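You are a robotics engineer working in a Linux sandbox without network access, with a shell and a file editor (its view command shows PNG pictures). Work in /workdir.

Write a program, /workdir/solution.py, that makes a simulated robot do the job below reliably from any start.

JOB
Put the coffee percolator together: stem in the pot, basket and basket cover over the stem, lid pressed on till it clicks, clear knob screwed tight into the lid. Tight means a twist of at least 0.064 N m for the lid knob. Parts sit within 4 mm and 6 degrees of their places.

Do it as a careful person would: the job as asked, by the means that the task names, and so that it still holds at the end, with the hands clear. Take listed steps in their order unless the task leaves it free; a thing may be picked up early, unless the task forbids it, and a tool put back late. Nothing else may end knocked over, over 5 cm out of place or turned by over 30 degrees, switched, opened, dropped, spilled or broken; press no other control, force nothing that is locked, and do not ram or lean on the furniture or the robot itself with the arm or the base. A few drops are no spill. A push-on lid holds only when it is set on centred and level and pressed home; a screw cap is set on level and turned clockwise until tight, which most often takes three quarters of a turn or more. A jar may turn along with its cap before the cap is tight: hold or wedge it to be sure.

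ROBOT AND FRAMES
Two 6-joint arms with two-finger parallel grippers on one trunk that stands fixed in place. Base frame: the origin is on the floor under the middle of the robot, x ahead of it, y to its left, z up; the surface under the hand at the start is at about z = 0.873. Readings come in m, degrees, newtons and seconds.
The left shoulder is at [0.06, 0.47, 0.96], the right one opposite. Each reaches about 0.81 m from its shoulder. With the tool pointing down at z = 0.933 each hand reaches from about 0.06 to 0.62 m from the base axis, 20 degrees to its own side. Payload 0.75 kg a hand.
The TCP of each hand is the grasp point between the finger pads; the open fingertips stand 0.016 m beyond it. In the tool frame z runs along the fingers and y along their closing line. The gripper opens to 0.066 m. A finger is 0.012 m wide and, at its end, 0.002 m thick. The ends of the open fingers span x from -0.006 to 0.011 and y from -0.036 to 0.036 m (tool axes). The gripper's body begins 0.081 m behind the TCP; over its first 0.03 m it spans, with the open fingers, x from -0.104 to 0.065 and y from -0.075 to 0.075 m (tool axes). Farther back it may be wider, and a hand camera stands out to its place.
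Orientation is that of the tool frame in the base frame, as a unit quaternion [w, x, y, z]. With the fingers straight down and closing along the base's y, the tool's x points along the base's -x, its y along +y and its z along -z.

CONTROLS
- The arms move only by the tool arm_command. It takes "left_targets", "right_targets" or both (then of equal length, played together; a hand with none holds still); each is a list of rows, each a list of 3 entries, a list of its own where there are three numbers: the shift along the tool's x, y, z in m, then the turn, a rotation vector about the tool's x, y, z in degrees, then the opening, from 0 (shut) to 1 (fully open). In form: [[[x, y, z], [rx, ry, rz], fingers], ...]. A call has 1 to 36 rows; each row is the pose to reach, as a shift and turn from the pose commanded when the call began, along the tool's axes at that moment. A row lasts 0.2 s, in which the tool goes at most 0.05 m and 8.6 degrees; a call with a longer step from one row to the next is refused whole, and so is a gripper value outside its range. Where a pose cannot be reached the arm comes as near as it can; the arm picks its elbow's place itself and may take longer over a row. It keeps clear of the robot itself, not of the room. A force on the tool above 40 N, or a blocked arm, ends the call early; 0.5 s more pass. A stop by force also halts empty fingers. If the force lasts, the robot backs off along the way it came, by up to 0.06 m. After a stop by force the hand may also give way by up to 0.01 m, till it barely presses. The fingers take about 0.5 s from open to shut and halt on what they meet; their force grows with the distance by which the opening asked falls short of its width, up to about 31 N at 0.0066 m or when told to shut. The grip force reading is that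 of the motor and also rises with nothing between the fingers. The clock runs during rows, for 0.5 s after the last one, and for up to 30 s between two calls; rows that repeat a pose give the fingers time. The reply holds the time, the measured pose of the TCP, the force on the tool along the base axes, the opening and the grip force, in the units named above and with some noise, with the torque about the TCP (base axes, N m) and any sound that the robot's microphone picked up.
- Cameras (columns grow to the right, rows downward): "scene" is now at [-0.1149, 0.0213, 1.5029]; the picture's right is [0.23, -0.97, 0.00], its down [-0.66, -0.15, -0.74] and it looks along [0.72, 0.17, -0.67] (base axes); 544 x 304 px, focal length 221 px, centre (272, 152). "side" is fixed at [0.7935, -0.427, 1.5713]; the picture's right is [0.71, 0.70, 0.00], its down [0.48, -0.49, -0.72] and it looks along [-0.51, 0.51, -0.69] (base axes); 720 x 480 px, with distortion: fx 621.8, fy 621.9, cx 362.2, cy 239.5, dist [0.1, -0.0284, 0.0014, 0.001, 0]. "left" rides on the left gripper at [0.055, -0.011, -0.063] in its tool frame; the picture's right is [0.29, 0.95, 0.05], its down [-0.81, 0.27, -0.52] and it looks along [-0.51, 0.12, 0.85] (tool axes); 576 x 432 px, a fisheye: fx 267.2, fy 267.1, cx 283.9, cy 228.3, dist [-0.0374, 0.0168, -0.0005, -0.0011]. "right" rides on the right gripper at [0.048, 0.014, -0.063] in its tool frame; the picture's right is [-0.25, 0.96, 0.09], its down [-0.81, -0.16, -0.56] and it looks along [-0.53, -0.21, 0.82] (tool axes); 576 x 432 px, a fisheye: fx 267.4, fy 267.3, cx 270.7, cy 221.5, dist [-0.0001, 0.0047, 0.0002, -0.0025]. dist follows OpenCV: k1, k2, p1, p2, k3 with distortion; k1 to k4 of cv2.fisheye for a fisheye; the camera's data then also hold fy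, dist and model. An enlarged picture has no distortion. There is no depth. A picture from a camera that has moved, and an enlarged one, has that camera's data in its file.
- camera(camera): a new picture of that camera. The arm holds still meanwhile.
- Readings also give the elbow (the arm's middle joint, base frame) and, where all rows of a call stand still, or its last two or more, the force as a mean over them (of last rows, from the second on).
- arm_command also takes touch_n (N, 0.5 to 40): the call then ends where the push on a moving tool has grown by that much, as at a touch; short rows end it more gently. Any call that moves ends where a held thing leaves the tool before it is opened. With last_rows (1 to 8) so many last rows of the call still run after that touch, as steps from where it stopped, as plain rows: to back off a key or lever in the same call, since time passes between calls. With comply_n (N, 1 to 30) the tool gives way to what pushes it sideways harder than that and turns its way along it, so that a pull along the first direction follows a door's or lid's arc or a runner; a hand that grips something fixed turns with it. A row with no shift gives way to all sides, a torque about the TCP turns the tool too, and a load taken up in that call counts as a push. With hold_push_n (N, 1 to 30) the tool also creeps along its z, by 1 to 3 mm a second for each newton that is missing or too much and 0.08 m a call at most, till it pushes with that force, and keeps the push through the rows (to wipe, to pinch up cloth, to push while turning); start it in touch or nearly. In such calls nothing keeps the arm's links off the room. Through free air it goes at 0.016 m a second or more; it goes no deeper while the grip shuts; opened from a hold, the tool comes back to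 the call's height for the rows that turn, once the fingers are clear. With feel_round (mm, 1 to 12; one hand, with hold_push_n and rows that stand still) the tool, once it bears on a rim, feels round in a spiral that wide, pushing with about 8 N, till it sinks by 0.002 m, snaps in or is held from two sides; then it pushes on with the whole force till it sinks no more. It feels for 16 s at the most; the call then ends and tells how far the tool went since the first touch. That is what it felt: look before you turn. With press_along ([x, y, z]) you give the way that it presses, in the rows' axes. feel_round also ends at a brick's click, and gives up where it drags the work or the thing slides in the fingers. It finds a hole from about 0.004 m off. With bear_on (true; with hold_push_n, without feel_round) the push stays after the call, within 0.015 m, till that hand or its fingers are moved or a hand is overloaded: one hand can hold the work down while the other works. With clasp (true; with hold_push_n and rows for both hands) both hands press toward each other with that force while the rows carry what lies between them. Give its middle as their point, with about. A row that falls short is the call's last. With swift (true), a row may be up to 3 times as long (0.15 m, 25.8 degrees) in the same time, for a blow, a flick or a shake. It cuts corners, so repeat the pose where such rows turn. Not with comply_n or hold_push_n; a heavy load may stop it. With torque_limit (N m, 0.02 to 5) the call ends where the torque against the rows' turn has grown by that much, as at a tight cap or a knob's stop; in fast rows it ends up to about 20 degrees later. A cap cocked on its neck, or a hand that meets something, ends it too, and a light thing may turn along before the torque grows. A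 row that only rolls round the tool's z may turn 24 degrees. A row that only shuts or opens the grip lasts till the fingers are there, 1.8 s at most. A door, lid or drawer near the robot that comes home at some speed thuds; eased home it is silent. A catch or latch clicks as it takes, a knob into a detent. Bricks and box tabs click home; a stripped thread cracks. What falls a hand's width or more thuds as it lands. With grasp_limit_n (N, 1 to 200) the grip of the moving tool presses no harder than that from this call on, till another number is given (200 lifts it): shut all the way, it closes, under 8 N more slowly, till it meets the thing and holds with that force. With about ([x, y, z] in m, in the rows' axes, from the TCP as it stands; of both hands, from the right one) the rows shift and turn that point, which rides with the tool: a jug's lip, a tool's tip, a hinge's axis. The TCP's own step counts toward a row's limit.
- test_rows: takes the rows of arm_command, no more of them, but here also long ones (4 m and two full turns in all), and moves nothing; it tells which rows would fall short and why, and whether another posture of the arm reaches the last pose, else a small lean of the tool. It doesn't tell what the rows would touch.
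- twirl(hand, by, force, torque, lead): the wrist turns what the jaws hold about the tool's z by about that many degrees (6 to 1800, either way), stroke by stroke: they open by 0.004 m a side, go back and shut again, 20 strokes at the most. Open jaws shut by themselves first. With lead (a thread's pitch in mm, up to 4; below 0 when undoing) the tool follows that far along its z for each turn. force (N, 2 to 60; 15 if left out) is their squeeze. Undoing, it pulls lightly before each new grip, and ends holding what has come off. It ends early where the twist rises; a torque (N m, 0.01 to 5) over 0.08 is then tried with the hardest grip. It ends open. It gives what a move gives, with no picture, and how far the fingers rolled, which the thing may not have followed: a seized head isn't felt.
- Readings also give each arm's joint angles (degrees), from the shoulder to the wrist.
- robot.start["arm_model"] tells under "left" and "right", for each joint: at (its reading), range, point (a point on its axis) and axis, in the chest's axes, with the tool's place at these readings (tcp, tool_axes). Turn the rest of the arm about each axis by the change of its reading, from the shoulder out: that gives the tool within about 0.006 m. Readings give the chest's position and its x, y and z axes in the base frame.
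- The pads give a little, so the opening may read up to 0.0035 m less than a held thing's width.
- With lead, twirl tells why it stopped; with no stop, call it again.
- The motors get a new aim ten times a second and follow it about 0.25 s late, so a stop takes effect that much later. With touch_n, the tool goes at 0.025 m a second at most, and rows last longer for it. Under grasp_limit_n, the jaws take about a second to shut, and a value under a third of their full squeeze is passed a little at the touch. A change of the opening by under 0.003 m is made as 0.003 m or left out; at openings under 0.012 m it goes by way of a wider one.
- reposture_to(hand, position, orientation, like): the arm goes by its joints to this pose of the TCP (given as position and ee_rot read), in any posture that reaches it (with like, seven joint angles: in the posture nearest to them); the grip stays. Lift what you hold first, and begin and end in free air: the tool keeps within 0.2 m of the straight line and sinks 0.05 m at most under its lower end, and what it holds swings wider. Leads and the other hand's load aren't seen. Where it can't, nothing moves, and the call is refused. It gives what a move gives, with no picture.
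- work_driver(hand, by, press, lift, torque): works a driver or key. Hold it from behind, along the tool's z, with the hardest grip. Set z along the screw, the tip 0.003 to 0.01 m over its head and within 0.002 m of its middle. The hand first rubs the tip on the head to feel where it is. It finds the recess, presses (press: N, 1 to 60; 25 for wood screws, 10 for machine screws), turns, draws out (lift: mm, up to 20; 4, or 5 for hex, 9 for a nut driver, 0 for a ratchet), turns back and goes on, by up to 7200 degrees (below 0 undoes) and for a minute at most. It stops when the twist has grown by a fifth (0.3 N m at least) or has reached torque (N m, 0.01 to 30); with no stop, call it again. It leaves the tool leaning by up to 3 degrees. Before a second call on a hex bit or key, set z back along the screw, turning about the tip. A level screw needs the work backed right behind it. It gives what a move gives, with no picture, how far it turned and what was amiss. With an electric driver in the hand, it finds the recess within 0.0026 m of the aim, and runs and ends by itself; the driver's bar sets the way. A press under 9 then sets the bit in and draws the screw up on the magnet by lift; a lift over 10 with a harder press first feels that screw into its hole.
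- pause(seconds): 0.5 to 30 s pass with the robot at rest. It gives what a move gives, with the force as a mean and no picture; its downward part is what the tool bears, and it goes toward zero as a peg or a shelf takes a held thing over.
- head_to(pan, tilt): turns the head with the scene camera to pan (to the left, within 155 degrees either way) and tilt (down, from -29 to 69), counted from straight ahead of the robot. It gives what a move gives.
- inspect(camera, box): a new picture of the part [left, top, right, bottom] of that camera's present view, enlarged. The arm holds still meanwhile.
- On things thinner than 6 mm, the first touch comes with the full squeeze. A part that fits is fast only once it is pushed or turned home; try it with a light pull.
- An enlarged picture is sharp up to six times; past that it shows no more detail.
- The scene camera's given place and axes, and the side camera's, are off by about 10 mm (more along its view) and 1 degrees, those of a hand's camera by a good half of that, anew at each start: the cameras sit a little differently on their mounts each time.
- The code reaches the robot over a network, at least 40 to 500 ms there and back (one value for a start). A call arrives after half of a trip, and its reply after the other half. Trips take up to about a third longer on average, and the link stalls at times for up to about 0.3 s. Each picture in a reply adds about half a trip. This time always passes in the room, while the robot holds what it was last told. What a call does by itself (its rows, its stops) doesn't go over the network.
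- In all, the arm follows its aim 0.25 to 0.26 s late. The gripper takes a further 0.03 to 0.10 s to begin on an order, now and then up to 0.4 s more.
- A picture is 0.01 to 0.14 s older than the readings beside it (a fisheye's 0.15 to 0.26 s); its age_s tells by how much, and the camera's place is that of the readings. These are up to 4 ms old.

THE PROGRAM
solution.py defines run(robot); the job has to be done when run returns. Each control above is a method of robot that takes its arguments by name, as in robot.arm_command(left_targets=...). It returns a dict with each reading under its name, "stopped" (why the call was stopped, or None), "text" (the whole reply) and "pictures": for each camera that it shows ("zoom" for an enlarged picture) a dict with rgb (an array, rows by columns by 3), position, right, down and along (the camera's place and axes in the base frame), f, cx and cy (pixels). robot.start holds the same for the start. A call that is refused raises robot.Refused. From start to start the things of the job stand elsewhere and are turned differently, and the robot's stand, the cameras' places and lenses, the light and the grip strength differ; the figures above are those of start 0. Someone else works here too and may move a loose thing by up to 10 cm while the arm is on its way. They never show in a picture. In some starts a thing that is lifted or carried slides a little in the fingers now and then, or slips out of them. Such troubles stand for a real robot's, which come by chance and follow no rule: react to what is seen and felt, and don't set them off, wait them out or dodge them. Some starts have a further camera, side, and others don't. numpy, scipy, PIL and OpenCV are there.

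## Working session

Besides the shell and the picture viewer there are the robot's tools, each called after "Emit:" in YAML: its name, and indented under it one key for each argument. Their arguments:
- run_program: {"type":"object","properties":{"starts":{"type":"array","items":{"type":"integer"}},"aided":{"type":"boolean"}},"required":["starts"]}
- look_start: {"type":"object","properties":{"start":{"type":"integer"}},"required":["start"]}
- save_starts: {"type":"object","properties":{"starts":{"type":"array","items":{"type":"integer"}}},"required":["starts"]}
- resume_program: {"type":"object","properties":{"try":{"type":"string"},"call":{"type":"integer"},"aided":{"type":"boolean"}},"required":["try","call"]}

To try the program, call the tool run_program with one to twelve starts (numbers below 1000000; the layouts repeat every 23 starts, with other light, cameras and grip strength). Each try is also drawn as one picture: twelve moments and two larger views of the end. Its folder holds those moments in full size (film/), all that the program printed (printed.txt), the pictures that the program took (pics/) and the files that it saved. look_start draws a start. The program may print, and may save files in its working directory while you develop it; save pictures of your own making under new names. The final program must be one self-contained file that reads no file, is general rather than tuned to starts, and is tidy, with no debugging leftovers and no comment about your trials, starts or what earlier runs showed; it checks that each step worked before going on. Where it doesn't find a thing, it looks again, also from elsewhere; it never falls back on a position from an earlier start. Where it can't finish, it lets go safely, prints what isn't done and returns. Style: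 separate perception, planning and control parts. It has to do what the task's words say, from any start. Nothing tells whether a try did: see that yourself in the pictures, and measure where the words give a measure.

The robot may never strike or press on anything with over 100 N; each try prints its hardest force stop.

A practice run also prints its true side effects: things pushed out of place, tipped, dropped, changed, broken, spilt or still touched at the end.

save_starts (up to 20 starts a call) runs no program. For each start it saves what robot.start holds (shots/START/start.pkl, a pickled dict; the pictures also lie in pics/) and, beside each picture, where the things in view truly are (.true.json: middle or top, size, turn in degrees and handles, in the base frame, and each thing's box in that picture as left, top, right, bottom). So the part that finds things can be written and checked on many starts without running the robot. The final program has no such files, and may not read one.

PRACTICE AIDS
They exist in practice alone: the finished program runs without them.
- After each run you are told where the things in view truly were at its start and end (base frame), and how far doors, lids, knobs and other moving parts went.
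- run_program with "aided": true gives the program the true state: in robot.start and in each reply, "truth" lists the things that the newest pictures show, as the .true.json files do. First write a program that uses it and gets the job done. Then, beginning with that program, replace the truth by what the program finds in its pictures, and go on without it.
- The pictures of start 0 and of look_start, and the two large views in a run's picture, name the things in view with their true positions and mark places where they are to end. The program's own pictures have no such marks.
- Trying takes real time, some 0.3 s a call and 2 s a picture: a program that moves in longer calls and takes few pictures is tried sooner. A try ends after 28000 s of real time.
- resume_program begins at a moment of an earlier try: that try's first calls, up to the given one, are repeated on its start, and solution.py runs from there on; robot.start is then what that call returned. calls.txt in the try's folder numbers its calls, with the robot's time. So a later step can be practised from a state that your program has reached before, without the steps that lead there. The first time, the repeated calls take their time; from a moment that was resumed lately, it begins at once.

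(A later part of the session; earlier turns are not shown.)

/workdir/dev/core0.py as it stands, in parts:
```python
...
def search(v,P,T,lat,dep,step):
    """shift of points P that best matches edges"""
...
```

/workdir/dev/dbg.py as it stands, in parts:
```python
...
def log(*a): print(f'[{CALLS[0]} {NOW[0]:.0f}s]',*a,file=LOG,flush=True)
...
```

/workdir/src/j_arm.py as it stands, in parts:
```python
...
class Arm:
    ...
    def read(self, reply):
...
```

Emit:
run_program:
  starts: [139,140,141,142,144,145,146,149,152,155]
  aided: true

```text
start 139: the program ran to its end; ended at 1039 s after 352 calls; force stops 0; side effects: perc knob is still touched; picture: runs/050_start139/film.png
truly, at the start (base frame, m): percolator pot middle [0.497, 0.04, 0.939], turned -78.0 degrees; percolator stem middle [0.366, 0.245, 0.943], turned 49.0 degrees; percolator basket middle [0.499, 0.213, 0.892], turned -107.0 degrees; basket cover middle [0.381, 0.106, 0.879], turned -98.0 degrees; percolator lid middle [0.474, -0.181, 0.886], turned 72.0 degrees; lid knob middle [0.341, -0.021, 0.884], turned 35.0 degrees; dial middle [0.644, 0.181, 0.917], turned to 0.0 degrees (shut 0.0, open 355.0); kitchen timer middle [0.644, 0.181, 0.886], turned -112.0 degrees; tea bag middle [0.596, -0.203, 0.872]; utensil drawer middle [0.472, -0.019, 0.739], slid to 0.0 (shut 0.0, open 0.36); tea bag middle [0.587, -0.267, 0.872]
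truly, at the end (base frame, m): percolator pot middle [0.387, 0.157, 0.939], turned -76.0 degrees; percolator stem middle [0.385, 0.171, 0.947], turned 70.0 degrees; percolator basket middle [0.385, 0.17, 0.962], turned -95.0 degrees; basket cover middle [0.385, 0.171, 0.99], turned -127.0 degrees; percolator lid middle [0.383, 0.17, 1.018], turned 109.0 degrees; lid knob middle [0.166, 0.007, 0.062], turned 65.0 degrees; enamel mug middle [0.61, -0.515, 0.906], turned -135.0 degrees; tea bag middle [0.587, -0.267, 0.872]; enamel mug middle [0.645, -0.355, 0.906], turned 107.0 degrees
truly, parts that move: dial turns from 0 (shut) to 355 (open) degrees: 0 at the start, 0 to 0 on the way, 0 at the end; utensil drawer slides from 0 (shut) to 360 (open) mm: 0 at the start, 0 to 0 on the way, 0 at the end

start 140: the program ran to its end; ended at 643 s after 237 calls; force stops 0; side effects: perc basket on the floor; picture: runs/050_start140/film.png
truly, at the start (base frame, m): percolator pot middle [0.553, 0.04, 0.932], turned -3.0 degrees; percolator stem middle [0.405, -0.035, 0.936], turned 153.0 degrees; percolator basket middle [0.446, -0.172, 0.885], turned -169.0 degrees; basket cover middle [0.54, 0.166, 0.872], turned 134.0 degrees; percolator lid middle [0.389, 0.167, 0.879], turned -94.0 degrees; lid knob middle [0.435, 0.05, 0.876], turned 48.0 degrees; tea bag middle [0.579, -0.207, 0.865]; tea strainer middle [0.353, -0.186, 0.726], turned -88.0 degrees; wooden spoon middle [0.366, 0.115, 0.709], turned -96.0 degrees; tea bag middle [0.567, -0.271, 0.865]; utensil drawer middle [0.437, -0.014, 0.732], slid to 0.0278 (shut 0.0, open 0.36); dial middle [0.667, 0.174, 0.909], turned to 0.0 degrees (shut 0.0, open 355.0)
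truly, at the end (base frame, m): percolator pot middle [0.525, 0.19, 0.932], turned -7.0 degrees; percolator stem middle [0.512, 0.19, 0.94], turned 172.0 degrees; percolator basket middle [0.239, 0.149, 0.015], turned -136.0 degrees; basket cover middle [0.333, -0.115, 0.872], turned 138.0 degrees; percolator lid middle [0.389, 0.167, 0.879], turned -94.0 degrees; lid knob middle [0.435, 0.05, 0.876], turned 48.0 degrees; enamel mug middle [0.562, -0.356, 0.899], turned 128.0 degrees; tea bag middle [0.567, -0.271, 0.865]; enamel mug middle [0.598, -0.531, 0.899], turned -156.0 degrees
truly, parts that move: utensil drawer slides from 0 (shut) to 360 (open) mm: 27.8 at the start, 27.8 to 27.8 on the way, 27.8 at the end; dial turns from 0 (shut) to 355 (open) degrees: 0 at the start, 0 to 0 on the way, 0 at the end
Not done: the basket is not fitted; the cover is not fitted; the lid is not fitted; the knob is not fitted; the knob is not screwed tight; the basket is not where it was expected

start 141: the program ran to its end; ended at 780 s after 332 calls; force stops 0; side effects: perc lid on the floor; picture: runs/050_start141/film.png
truly, at the start (base frame, m): percolator pot middle [0.577, -0.025, 0.932], turned -55.0 degrees; percolator stem middle [0.398, 0.201, 0.936], turned -91.0 degrees; percolator basket middle [0.434, -0.217, 0.886], turned 180.0 degrees; basket cover middle [0.416, 0.069, 0.873], turned 126.0 degrees; percolator lid middle [0.52, 0.132, 0.88], turned -54.0 degrees; lid knob middle [0.408, -0.025, 0.878], turned 103.0 degrees; wooden spoon middle [0.353, 0.057, 0.71], turned -94.0 degrees; utensil drawer middle [0.429, -0.069, 0.734], slid to 0.0525 (shut 0.0, open 0.36); tea strainer middle [0.352, -0.245, 0.725], turned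 -86.0 degrees
truly, at the end (base frame, m): percolator pot middle [0.421, 0.154, 0.932], turned -50.0 degrees; percolator stem middle [0.414, 0.164, 0.94], turned -59.0 degrees; percolator basket middle [0.413, 0.164, 0.955], turned -19.0 degrees; basket cover middle [0.413, 0.164, 0.983], turned 25.0 degrees; percolator lid middle [-0.042, 0.308, 0.01], turned 35.0 degrees; lid knob middle [0.408, -0.025, 0.878], turned 103.0 degrees; dial middle [0.678, 0.137, 0.911], turned to 0.0 degrees (shut 0.0, open 355.0); kitchen timer middle [0.678, 0.137, 0.881], turned -46.0 degrees; dish brush middle [0.733, 0.21, 0.883], turned -6.0 degrees; pepper shaker middle [0.767, 0.15, 0.906], turned -96.0 degrees; enamel mug middle [0.576, -0.415, 0.903], turned 127.0 degrees; salt shaker middle [0.772, 0.057, 0.909], turned -78.0 degrees; tea bag middle [0.593, -0.325, 0.866]; wooden spoon middle [0.353, 0.057, 0.71], turned -94.0 degrees
truly, parts that move: utensil drawer slides from 0 (shut) to 360 (open) mm: 52.5 at the start, 52.5 to 52.5 on the way, 52.5 at the end; dial turns from 0 (shut) to 355 (open) degrees: 0 at the start, 0 to 0 on the way, 0 at the end

start 142: the program ran to its end; ended at 696 s after 154 calls; force stops 0; side effects: none; picture: runs/050_start142/film.png
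truly, at the start (base frame, m): percolator pot middle [0.513, 0.063, 0.941], turned -94.0 degrees; percolator stem middle [0.324, 0.269, 0.945], turned 164.0 degrees; percolator basket middle [0.456, 0.29, 0.896], turned -93.0 degrees; basket cover middle [0.37, 0.173, 0.884], turned -68.0 degrees; percolator lid middle [0.382, -0.037, 0.89], turned 97.0 degrees; lid knob middle [0.307, 0.115, 0.888], turned -174.0 degrees; dial middle [0.609, 0.268, 0.922], turned to 0.0 degrees (shut 0.0, open 355.0); tea bag middle [0.582, -0.113, 0.877]; kitchen timer middle [0.609, 0.268, 0.891], turned -82.0 degrees; tea bag middle [0.582, -0.178, 0.877]; enamel mug middle [0.571, -0.268, 0.912], turned 158.0 degrees; utensil drawer middle [0.434, 0.053, 0.744], slid to 0.0 (shut 0.0, open 0.36)
truly, at the end (base frame, m): percolator pot middle [0.513, 0.063, 0.941], turned -94.0 degrees; percolator stem middle [0.421, 0.183, 0.954], turned 71.0 degrees; percolator basket middle [0.456, 0.29, 0.896], turned -93.0 degrees; basket cover middle [0.37, 0.173, 0.884], turned -68.0 degrees; percolator lid middle [0.382, -0.037, 0.89], turned 97.0 degrees; lid knob middle [0.307, 0.115, 0.888], turned -174.0 degrees; dial middle [0.609, 0.268, 0.922], turned to 0.0 degrees (shut 0.0, open 355.0); kitchen timer middle [0.609, 0.268, 0.891], turned -82.0 degrees; tea bag middle [0.582, -0.113, 0.877]; salt shaker middle [0.694, 0.234, 0.915], turned -35.0 degrees; cereal bowl middle [0.743, 0.123, 0.91], turned -119.0 degrees; utensil drawer middle [0.434, 0.053, 0.744], slid to 0.0 (shut 0.0, open 0.36); pepper shaker middle [0.684, 0.318, 0.915], turned -87.0 degrees; tea bag middle [0.582, -0.178, 0.877]; enamel mug middle [0.571, -0.268, 0.912], turned 158.0 degrees; dish brush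 middle [0.641, 0.373, 0.893], turned 3.0 degrees
truly, parts that move: dial turns from 0 (shut) to 355 (open) degrees: 0 at the start, 0 to 0 on the way, 0 at the end; utensil drawer slides from 0 (shut) to 360 (open) mm: 0 at the start, 0 to 0 on the way, 0 at the end

start 144: the program ran to its end; ended at 751 s after 257 calls; force stops 0; side effects: none; picture: runs/050_start144/film.png
truly, at the start (base frame, m): percolator pot middle [0.498, 0.128, 0.941], turned -147.0 degrees; percolator stem middle [0.336, 0.286, 0.945], turned 45.0 degrees; percolator basket middle [0.38, -0.108, 0.895], turned -155.0 degrees; basket cover middle [0.343, 0.113, 0.882], turned -111.0 degrees; percolator lid middle [0.454, 0.288, 0.889], turned 155.0 degrees; lid knob middle [0.416, 0.018, 0.887], turned 58.0 degrees; dial middle [0.562, 0.286, 0.92], turned to 0.0 degrees (shut 0.0, open 355.0); kitchen timer middle [0.562, 0.286, 0.89], turned -48.0 degrees; tea bag middle [0.58, -0.092, 0.876]; tea bag middle [0.583, -0.157, 0.876]; utensil drawer middle [0.423, 0.065, 0.743], slid to 0.0 (shut 0.0, open 0.36); enamel mug middle [0.605, -0.253, 0.91], turned 151.0 degrees
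truly, at the end (base frame, m): percolator pot middle [0.445, 0.14, 0.941], turned -143.0 degrees; percolator stem middle [0.456, 0.146, 0.949], turned 78.0 degrees; percolator basket middle [0.457, 0.146, 0.964], turned -131.0 degrees; basket cover middle [0.447, 0.152, 1.008], turned -120.0 degrees; percolator lid middle [0.454, 0.288, 0.889], turned 155.0 degrees; lid knob middle [0.416, 0.018, 0.887], turned 58.0 degrees; dial middle [0.562, 0.286, 0.92], turned to 0.0 degrees (shut 0.0, open 355.0); kitchen timer middle [0.562, 0.286, 0.89], turned -48.0 degrees; enamel mug middle [0.605, -0.253, 0.91], turned 151.0 degrees; dish brush middle [0.61, 0.396, 0.891], turned 6.0 degrees
truly, parts that move: dial turns from 0 (shut) to 355 (open) degrees: 0 at the start, 0 to 0 on the way, 0 at the end; utensil drawer slides from 0 (shut) to 360 (open) mm: 0 at the start, 0 to 0 on the way, 0 at the end; spray bottle trigger turns from 0 (shut) to 20 (open) degrees: -0 at the start, -0 to -0 on the way, -0 at the end
Not done: the cover is not fitted; the lid is not fitted; the knob is not fitted; the knob is not screwed tight; the cover is not where it was expected

start 145: the program ran to its end; ended at 623 s after 212 calls; force stops 0; side effects: none; picture: runs/050_start145/film.png
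truly, at the start (base frame, m): percolator pot middle [0.594, 0.05, 0.936], turned 95.0 degrees; percolator stem middle [0.38, 0.285, 0.94], turned 175.0 degrees; percolator basket middle [0.515, 0.287, 0.89], turned 92.0 degrees; basket cover middle [0.412, 0.024, 0.877], turned -62.0 degrees; percolator lid middle [0.433, -0.188, 0.884], turned -14.0 degrees; lid knob middle [0.464, 0.205, 0.881], turned 10.0 degrees; tea strainer middle [0.343, -0.152, 0.73], turned -84.0 degrees; wooden spoon middle [0.335, 0.15, 0.714], turned -92.0 degrees; tea bag middle [0.594, -0.16, 0.87]; dial middle [0.671, 0.24, 0.915], turned to 0.0 degrees (shut 0.0, open 355.0); tea bag middle [0.586, -0.225, 0.87]; utensil drawer middle [0.415, 0.026, 0.737], slid to 0.0528 (shut 0.0, open 0.36); kitchen timer middle [0.671, 0.24, 0.884], turned -69.0 degrees
truly, at the end (base frame, m): percolator pot middle [0.534, 0.108, 0.936], turned 95.0 degrees; percolator stem middle [0.536, 0.095, 0.944], turned 64.0 degrees; percolator basket middle [0.479, 0.15, 0.906], turned -143.0 degrees; basket cover middle [0.393, 0.152, 0.877], turned -47.0 degrees; percolator lid middle [0.433, -0.188, 0.884], turned -14.0 degrees; lid knob middle [0.464, 0.205, 0.881], turned 10.0 degrees; enamel mug middle [0.619, -0.517, 0.906], turned -133.0 degrees
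truly, parts that move: dial turns from 0 (shut) to 355 (open) degrees: 0 at the start, 0 to 0 on the way, 0 at the end; utensil drawer slides from 0 (shut) to 360 (open) mm: 52.8 at the start, 52.8 to 52.8 on the way, 52.8 at the end
Not done: the basket is not fitted; the cover is not fitted; the lid is not fitted; the knob is not fitted; the knob is not screwed tight; the basket is not where it was expected

start 146: the program ran to its end; ended at 1303 s after 424 calls; force stops 0; side effects: none; picture: runs/050_start146/film.png
truly, at the start (base frame, m): percolator pot middle [0.508, 0.014, 0.931], turned -56.0 degrees; percolator stem middle [0.353, 0.227, 0.935], turned 62.0 degrees; percolator basket middle [0.351, -0.061, 0.888], turned -163.0 degrees; basket cover middle [0.358, 0.095, 0.876], turned -69.0 degrees; percolator lid middle [0.449, 0.192, 0.882], turned 175.0 degrees; lid knob middle [0.38, -0.173, 0.88], turned -49.0 degrees; dial middle [0.604, 0.182, 0.914], turned to 0.0 degrees (shut 0.0, open 355.0); kitchen timer middle [0.604, 0.182, 0.884], turned -79.0 degrees; utensil drawer middle [0.467, -0.046, 0.737], slid to 0.0 (shut 0.0, open 0.36); tea bag middle [0.613, -0.214, 0.87]
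truly, at the end (base frame, m): 
truly, parts that move: dial turns from 0 (shut) to 355 (open) degrees: 0 at the start, 0 to 0 on the way, 0 at the end; utensil drawer slides from 0 (shut) to 360 (open) mm: 0 at the start, 0 to 0 on the way, 0 at the end; spray bottle trigger turns from 0 (shut) to 20 (open) degrees: -0 at the start, -0 to -0 on the way, -0 at the end

start 149: the program ran to its end; ended at 333 s after 143 calls; force stops 0; side effects: none; picture: runs/050_start149/film.png
truly, at the start (base frame, m): percolator pot middle [0.487, 0.106, 0.929], turned 25.0 degrees; percolator stem middle [0.344, 0.253, 0.932], turned 73.0 degrees; percolator basket middle [0.46, 0.27, 0.885], turned 105.0 degrees; basket cover middle [0.319, 0.072, 0.873], turned -177.0 degrees; percolator lid middle [0.409, -0.07, 0.879], turned -120.0 degrees; lid knob middle [0.401, 0.204, 0.877], turned -81.0 degrees; dial middle [0.571, 0.314, 0.911], turned to 0.0 degrees (shut 0.0, open 355.0); kitchen timer middle [0.571, 0.314, 0.881], turned -59.0 degrees; tea bag middle [0.6, -0.079, 0.867]; tea bag middle [0.605, -0.144, 0.867]; utensil drawer middle [0.439, 0.074, 0.734], slid to 0.0 (shut 0.0, open 0.36); pepper shaker middle [0.647, 0.334, 0.907], turned -93.0 degrees; salt shaker middle [0.67, 0.269, 0.909], turned -70.0 degrees
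truly, at the end (base frame, m): percolator pot middle [0.487, 0.106, 0.929], turned 25.0 degrees; percolator stem middle [0.476, 0.1, 0.936], turned 54.0 degrees; percolator basket middle [0.446, -0.025, 0.894], turned -91.0 degrees; basket cover middle [0.319, 0.072, 0.873], turned -177.0 degrees; percolator lid middle [0.409, -0.071, 0.879], turned -120.0 degrees; lid knob middle [0.401, 0.204, 0.877], turned -81.0 degrees; dial middle [0.571, 0.314, 0.911], turned to 0.0 degrees (shut 0.0, open 355.0); kitchen timer middle [0.571, 0.314, 0.881], turned -59.0 degrees; enamel mug middle [0.592, -0.288, 0.903], turned -146.0 degrees; pepper shaker middle [0.647, 0.334, 0.907], turned -93.0 degrees
truly, parts that move: dial turns from 0 (shut) to 355 (open) degrees: 0 at the start, 0 to 0 on the way, 0 at the end; utensil drawer slides from 0 (shut) to 360 (open) mm: 0 at the start, 0 to 0 on the way, 0 at the end
Not done: the basket is not fitted; the cover is not fitted; the lid is not fitted; the knob is not fitted; the knob is not screwed tight; the basket is not where it was expected

start 152: the program ran to its end; ended at 513 s after 169 calls; force stops 0; side effects: none; picture: runs/050_start152/film.png
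truly, at the start (base frame, m): percolator pot middle [0.539, 0.056, 0.943], turned -81.0 degrees; percolator stem middle [0.288, 0.31, 0.947], turned -164.0 degrees; percolator basket middle [0.409, 0.313, 0.897], turned -50.0 degrees; basket cover middle [0.312, 0.177, 0.884], turned -46.0 degrees; percolator lid middle [0.398, -0.025, 0.891], turned -136.0 degrees; lid knob middle [0.401, 0.226, 0.889], turned -34.0 degrees; dial middle [0.551, 0.299, 0.922], turned to 0.0 degrees (shut 0.0, open 355.0); kitchen timer middle [0.551, 0.299, 0.892], turned -47.0 degrees; tea bag middle [0.606, -0.07, 0.878]; tea bag middle [0.613, -0.134, 0.878]; utensil drawer middle [0.44, 0.078, 0.745], slid to 0.0 (shut 0.0, open 0.36); pepper shaker middle [0.621, 0.343, 0.919], turned -94.0 degrees
truly, at the end (base frame, m): percolator pot middle [0.47, 0.093, 0.943], turned -81.0 degrees; percolator stem middle [0.468, 0.105, 0.951], turned -115.0 degrees; percolator basket middle [0.435, 0.086, 1.037], turned -61.0 degrees; basket cover middle [0.323, 0.258, 0.884], turned -47.0 degrees; percolator lid middle [0.398, -0.025, 0.891], turned -136.0 degrees; lid knob middle [0.401, 0.226, 0.889], turned -34.0 degrees; dial middle [0.551, 0.299, 0.922], turned to 0.0 degrees (shut 0.0, open 355.0); kitchen timer middle [0.551, 0.299, 0.892], turned -47.0 degrees; pepper shaker middle [0.621, 0.343, 0.919], turned -94.0 degrees; dish brush middle [0.62, 0.424, 0.895], turned 7.0 degrees
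truly, parts that move: dial turns from 0 (shut) to 355 (open) degrees: 0 at the start, 0 to 0 on the way, 0 at the end; utensil drawer slides from 0 (shut) to 360 (open) mm: 0 at the start, 0 to 0 on the way, 0 at the end
Not done: the basket is not fitted; the cover is not fitted; the lid is not fitted; the knob is not fitted; the knob is not screwed tight; the basket is not where it was expected

start 155: the program ran to its end; ended at 526 s after 220 calls; force stops 0; side effects: perc lid is still touched; picture: runs/050_start155/film.png
truly, at the start (base frame, m): percolator pot middle [0.465, 0.137, 0.94], turned -56.0 degrees; percolator stem middle [0.273, 0.356, 0.944], turned 99.0 degrees; percolator basket middle [0.465, 0.377, 0.893], turned 106.0 degrees; basket cover middle [0.334, 0.138, 0.88], turned -85.0 degrees; percolator lid middle [0.453, -0.095, 0.887], turned -117.0 degrees; lid knob middle [0.364, 0.033, 0.885], turned -130.0 degrees; dial middle [0.591, 0.406, 0.918], turned to 0.0 degrees (shut 0.0, open 355.0); kitchen timer middle [0.591, 0.406, 0.887], turned -34.0 degrees; pepper shaker middle [0.639, 0.457, 0.912], turned -75.0 degrees; tea bag middle [0.631, 0.015, 0.873]; utensil drawer middle [0.452, 0.146, 0.74], slid to 0.0 (shut 0.0, open 0.36); tea bag middle [0.645, -0.048, 0.873]
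truly, at the end (base frame, m): percolator pot middle [0.402, 0.169, 0.94], turned -54.0 degrees; percolator stem middle [0.394, 0.178, 0.948], turned 12.0 degrees; percolator basket middle [0.395, 0.178, 0.963], turned 30.0 degrees; basket cover middle [0.394, 0.178, 0.991], turned -73.0 degrees; percolator lid middle [0.115, -0.032, 0.19], turned -175.0 degrees; lid knob middle [0.364, 0.033, 0.885], turned -130.0 degrees; dial middle [0.591, 0.406, 0.918], turned to 0.0 degrees (shut 0.0, open 355.0); kitchen timer middle [0.591, 0.406, 0.887], turned -34.0 degrees; pepper shaker middle [0.639, 0.457, 0.912], turned -75.0 degrees; utensil drawer middle [0.452, 0.146, 0.74], slid to 0.0 (shut 0.0, open 0.36); dish brush middle [0.586, 0.502, 0.89], turned 15.0 degrees; tea bag middle [0.631, 0.015, 0.873]; salt shaker middle [0.727, 0.436, 0.915], turned -86.0 degrees; cereal bowl middle [0.769, 0.246, 0.906], turned -72.0 degrees; tea bag middle [0.645, -0.048, 0.873]
truly, parts that move: dial turns from 0 (shut) to 355 (open) degrees: 0 at the start, 0 to 0 on the way, 0 at the end; utensil drawer slides from 0 (shut) to 360 (open) mm: 0 at the start, 0 to 0 on the way, 0 at the end
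```

```bash
cd /workdir && for d in runs/050*; do echo "== $d $(tail -1 $d/log.txt|cut -c1-40)"; grep -E "DROP|TRUTH|left the tool" $d/log.txt | grep -v TROUBLE | cut -c1-90; done
```

```text
== runs/050_start139 [352 1039s] GAVE UP
[196 444s] DROP lid off pot 254 high 143
[199 449s]   TRUTH lid [381. -64. 886.] tilt 0
== runs/050_start140 [237 643s] END
[155 358s] DROP basket off pot 174 high 175
[158 361s]   TRUTH basket [239. 149.  15.] tilt 180
== runs/050_start141 [332 780s] GAVE UP
[160 350s] DROP basket off pot 1 high 161
[163 353s]   TRUTH basket [532. 175. 955.] tilt 0
[185 407s] DROP cover off pot 103 high 197
[188 410s]   TRUTH cover [445. 123. 873.] tilt 0
[249 520s] DROP lid off pot 116 high 168
[252 522s]   TRUTH lid [-39. 326.  18.] tilt 144
== runs/050_start142 [154 696s] GAVE UP
[54 113s] DROP stem off pot 162 high 150
[57 116s]   TRUTH stem [421. 183. 954.] tilt 18
== runs/050_start144 [257 750s] END
[71 174s] DROP stem off pot 0 high 96
[74 177s]   TRUTH stem [454. 148. 949.] tilt 0
[142 410s] DROP cover off pot 1 high 164
[145 413s]   TRUTH cover [ 447.  152. 1008.] tilt 83
== runs/050_start145 [212 623s] END
[97 218s] DROP basket off pot 47 high 218
[100 220s]   TRUTH basket [447. 128. 906.] tilt 90
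== runs/050_start146 [424 1303s] GAVE UP
[120 241s] DROP basket off pot 1 high 155
[123 244s]   TRUTH basket [488.  65. 953.] tilt 0
[149 306s] DROP cover off pot 1 high 151
[152 309s]   TRUTH cover [488.  65. 979.] tilt 0
[188 386s] DROP lid off pot 121 high 172
[191 390s]   TRUTH lid unseen
== runs/050_start149 [143 333s] END
[93 190s] DROP basket off pot 53 high 161
[96 192s]   TRUTH basket [446. -25. 894.] tilt 165
== runs/050_start152 [169 513s] END
[99 211s] DROP basket off pot 18 high 162
[102 214s]   TRUTH basket [ 435.   86. 1037.] tilt 14
== runs/050_start155 [220 526s] GAVE UP
[148 302s] DROP lid off pot 76 high 170
[151 305s]   TRUTH lid [115. -32. 190.] tilt 64
```

```bash
cd /workdir && sed -n '/DROP lid/,$p' runs/050_start139/log.txt | grep -vE "FACE|fingers|settle|find knob .* None" | cut -c1-125 | head -42; echo; sed -n '/DROP basket/,$p' runs/050_start145/log.txt | grep -vE "FACE|fingers|rests 1 None" | cut -c1-135 | head -26
```

```text
[196 444s] DROP lid off pot 254 high 143
[197 447s] !! thud, thud None
[199 449s]   TRUTH lid [381. -64. 886.] tilt 0
[199 449s] TROUBLE let fall lid
[199 449s] RECOVER 
[201 453s] SEEK  lid True
[205 465s]   v59 find lid left rests 1 lk 1.52 [392.3 -60.7 865.9] 1.00
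[205 465s] TAKE left lid
[208 477s]   v60 lid sc 0.87 sh 1.00 lk 1.53 r15 d [ 0.2 -0.1  0.2] tilt [-0.3 -0. ]
[216 489s]   took gap 36.8 pitch 25 q [57.3 41.3 59.1  2.9 56.9 -4. ]
[218 491s]   v61 lid sc 0.80 sh 0.87 lk 1.39 r8 d [0.3 1.2 0.1] tilt [-0.1 -0.1]
[218 491s] SET_IN left lid
[220 500s]   v62 pot sc 0.87 sh 0.43 lk 1.32 r15 d [4.3 4.6 0.9] tilt [0.1 0. ]
[220 500s]   aim [  0.    0.  139.4] potz 0.7
[221 500s]   v63 lid sc 0.82 sh 0.87 lk 1.44 r8 d [-0.1  0.   0.1] tilt [ 0.2 -0.1]
[223 505s]   v64 lid sc 0.82 sh 0.86 lk 1.43 r8 d [-0.1 -0.5  0.3] tilt [0.3 0.2]
[233 520s]   lower True miss [-0.4  1.5 -1.9] depth 8.0 q [41.6  0.  97.1  1.  59.7  0.9]
[233 520s] PRESS_HOME left
[236 525s] !! snap None
[237 527s] LET_GO left
[239 531s] TAKE left knob
[241 536s]   v65 knob sc 0.15 sh 1.00 lk 0.00 r15 d [-16.5   6.9  18.8] tilt [1.5 1.6]
[241 536s] TROUBLE the knob is not where it was expected
[241 536s] RECOVER 
[243 541s] SEEK  knob False
[253 572s]   v68 examine knob None
[255 590s]   v69 examine knob None
[259 612s]   v71 examine knob None
[262 632s]   v72 examine knob None
[264 644s]   v73 examine knob None
[268 660s]   v75 examine knob None
[272 676s]   v77 examine knob None
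[282 712s]   v82 examine knob None
[292 758s]   face False
[292 758s]   face False
[294 765s]   v86 examine knob None
[294 765s] SEEK_IN_POT  knob
[295 781s] TROUBLE the knob cannot be found
[295 781s] RECOVER 
[295 781s] SEEK  knob True
[299 794s]   v88 examine knob None
[306 822s]   v90 examine knob None

[97 218s] DROP basket off pot 47 high 218
[98 219s] !! thud None
[100 220s]   TRUTH basket [447. 128. 906.] tilt 90
[100 220s] TROUBLE let fall basket
[100 220s] RECOVER 
[102 224s] SEEK  basket True
[102 224s] SEEK_IN_POT  basket
[105 233s]   v31 examine basket None
[109 266s]   v32 examine basket None
[112 291s]   v33 find basket left rests 1 lk 1.09 [530.7  99.8 839.6] 1.00
[112 291s] SEATED left basket
[113 291s]   v34 pot sc 0.81 sh 0.66 lk 1.29 r15 d [ 0.2  0.6 -0.4] tilt [0.3 0.3]
[114 291s]   v35 basket sc 0.32 sh 0.82 lk 0.61 r8 d [-7.1  8.5  5.9] tilt [0.8 0.8]
[114 291s] TROUBLE the basket is not where it was expected
[114 291s] RECOVER 
[116 297s] SEEK  basket True
[116 297s] SEEK_IN_POT  basket
[118 304s]   v36 examine basket None
[121 326s]   v37 examine basket None
[121 326s]   face False
[122 326s]   v39 find basket left rests 37 lk 1.35 [428.7 151.7 905. ] 0.01
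[128 360s]   v40 find basket scene rests 1 lk 1.03 [380.8  28.1 860.9] 1.00
[128 360s] TAKE left basket
[130 372s]   v41 basket sc 0.30 sh 0.85 lk 0.50 r15 d [ 14.3   7.9 -25.8] tilt [2.1 2.4]
[130 372s] TROUBLE the basket is not where it was expected
[130 372s] RECOVER 
```

```bash
cd /workdir && python3 - <<'EOF'
import glob,re,collections,numpy as np
S=collections.defaultdict(list)
for f in sorted(glob.glob('/workdir/runs/0[345]*/log.txt')):
    L=open(f).read().splitlines()
    for i,l in enumerate(L):
        m=re.search(r'^\[(\d+) .* find (\w+) (\w+) rests (\d+) lk ([\d.]+)',l)
        if m and m[2]!='knob':
            if int(m[1])<12: S[m[2],'first'].append(float(m[5]))
            else:
                nxt=next((re.search(r'sc ([\d.]+)',x) for x in L[i+1:] if re.search(rf'v\d+ (examine )?({m[2]}|lid) sc' if m[2]=='pot' else rf'v\d+ (examine )?{m[2]} sc',x)),None)
                S[m[2],m[4],'ok' if nxt and float(nxt[1])>0.65 else 'bad'].append(float(m[5]))
for k,v in sorted(S.items()): print(k,len(v),sorted(v)[:9],np.median(v),max(v))
EOF
for s in 142 152 144; do echo; sed -n '/DROP \(basket\|cover\|stem off pot 162\)/,$p' runs/050_start$s/log.txt | grep -vE "FACE|fingers|None$|RECOVER" | cut -c1-125 | sed -n 4,12p; done
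```

```text
('basket', '1', 'bad') 31 [1.01, 1.01, 1.02, 1.02, 1.02, 1.02, 1.02, 1.02, 1.02] 1.06 1.24
('basket', '1', 'ok') 2 [1.18, 1.32] 1.25 1.32
('basket', '37', 'bad') 14 [1.0, 1.01, 1.05, 1.05, 1.08, 1.23, 1.35, 1.46, 1.46] 1.405 1.55
('basket', '37', 'ok') 1 [1.56] 1.56 1.56
('basket', 'first') 85 [1.15, 1.19, 1.2, 1.21, 1.21, 1.22, 1.22, 1.23, 1.23] 1.28 1.39
('cover', '1', 'bad') 7 [1.02, 1.08, 1.11, 1.11, 1.13, 1.13, 1.28] 1.11 1.28
('cover', '1', 'ok') 2 [1.34, 1.34] 1.34 1.34
('cover', 'first') 85 [1.34, 1.36, 1.37, 1.37, 1.37, 1.37, 1.38, 1.4, 1.4] 1.45 1.52
('lid', '1', 'ok') 4 [1.3, 1.34, 1.4, 1.52] 1.37 1.52
('lid', 'first') 85 [1.26, 1.26, 1.26, 1.28, 1.29, 1.29, 1.29, 1.29, 1.29] 1.39 1.46
('pot', '1', 'bad') 5 [1.04, 1.17, 1.18, 1.21, 1.36] 1.18 1.36
('pot', '1', 'ok') 8 [1.12, 1.13, 1.22, 1.22, 1.25, 1.26, 1.28, 1.36] 1.2349999999999999 1.36
('pot', 'first') 85 [1.17, 1.18, 1.19, 1.2, 1.2, 1.2, 1.21, 1.21, 1.21] 1.26 1.36
('stem', '1', 'bad') 2 [1.03, 1.23] 1.13 1.23
('stem', '1', 'ok') 11 [1.15, 1.17, 1.17, 1.22, 1.25, 1.26, 1.26, 1.27, 1.3] 1.26 1.37
('stem', '34', 'bad') 5 [1.05, 1.06, 1.07, 1.08, 1.15] 1.07 1.15
('stem', '34', 'ok') 5 [1.0, 1.07, 1.22, 1.32, 1.43] 1.22 1.43
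('stem', '35', 'bad') 24 [1.0, 1.0, 1.01, 1.02, 1.03, 1.04, 1.05, 1.05, 1.06] 1.065 1.21
('stem', '35', 'ok') 2 [1.35, 1.39] 1.37 1.39
('stem', 'first') 85 [1.14, 1.15, 1.15, 1.15, 1.16, 1.16, 1.17, 1.17, 1.18] 1.23 1.41

[59 119s] SEEK  stem True
[67 142s]   v27 find stem scene rests 35 lk 1.11 [338.2 164.4 934.2] -0.32
[83 277s]   v42 find stem left rests 35 lk 1.01 [259.6 123.4 892.2] -0.27
[86 305s] CALIBRATE right 4
[92 316s]   v44 lid sc 0.87 sh 1.00 lk 1.51 r50 d [-1.7 -5.6 -0.7] tilt [ 0.2 -0.1]
[93 316s]   v45 pot sc 0.81 sh 0.97 lk 1.34 r20 d [-1.5 -0.2  1.1] tilt [-0.2 -0.2]
[94 316s]   v46 basket sc 0.66 sh 0.84 lk 1.18 r15 d [-2.2 -2.1  0.6] tilt [0.1 0.1]
[96 325s]   v47 pot sc 0.81 sh 0.83 lk 1.33 r15 d [ 0.6 -1.6  0.6] tilt [-0.5 -0.1]
[97 325s]   v48 lid sc 0.85 sh 1.00 lk 1.52 r15 d [-0.2  0.2 -1.6] tilt [-0. -0.]

[104 218s] SEEK  basket True
[104 218s] SEEK_IN_POT  basket
[113 276s]   v36 find basket left rests 1 lk 1.16 [315.7 182.2 857.8] 1.00
[113 276s] TAKE left basket
[115 286s]   v37 basket sc 0.22 sh 0.73 lk 0.27 r15 d [  9.3  11.5 -12.5] tilt [-0.8  1.1]
[115 286s] TROUBLE the basket is not where it was expected
[117 291s] SEEK  basket True
[120 298s]   v38 find basket left rests 1 lk 1.06 [319.9 261.3 852.3] 1.00
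[120 298s] TAKE left basket

[147 418s] SEEK  cover True
[147 418s] SEEK_IN_POT  cover
[151 429s]   v60 examine cover sc 0.77 sh 0.44 [463.2 145.1 971.8] tilt 12 way 56
[152 441s] SEATED left cover
[153 441s]   v61 pot sc 0.83 sh 0.74 lk 1.41 r15 d [-0.7  0.8 -0.6] tilt [ 0.3 -0.1]
[154 441s]   v62 cover sc 0.52 sh 0.48 lk 0.99 r8 d [ -1.2  -4.7 -15.1] tilt [-0.4  0. ]
[154 441s]   seated cover False
[154 441s] TAKE left cover
[156 447s]   v63 cover sc 0.60 sh 0.40 lk 0.99 r15 d [1.6 5.2 1.9] tilt [ 0.9 -4.1]
```

```bash
cd /workdir && python3 - <<'EOF'
import cv2,glob,pickle
def g(p,k=0): return cv2.resize(cv2.imread(sorted(glob.glob(p))[k]),(300,300))
cv2.imwrite('view/tmp.jpg',cv2.hconcat([g('runs/050_start145/v039*.jpg'),g('runs/050_start152/v*exam_basket.jpg'),g('runs/050_start144/v*exam_cover.jpg'),g('runs/050_start142/v*find_stem.jpg')]))
EOF
```

```text
(no output)
```

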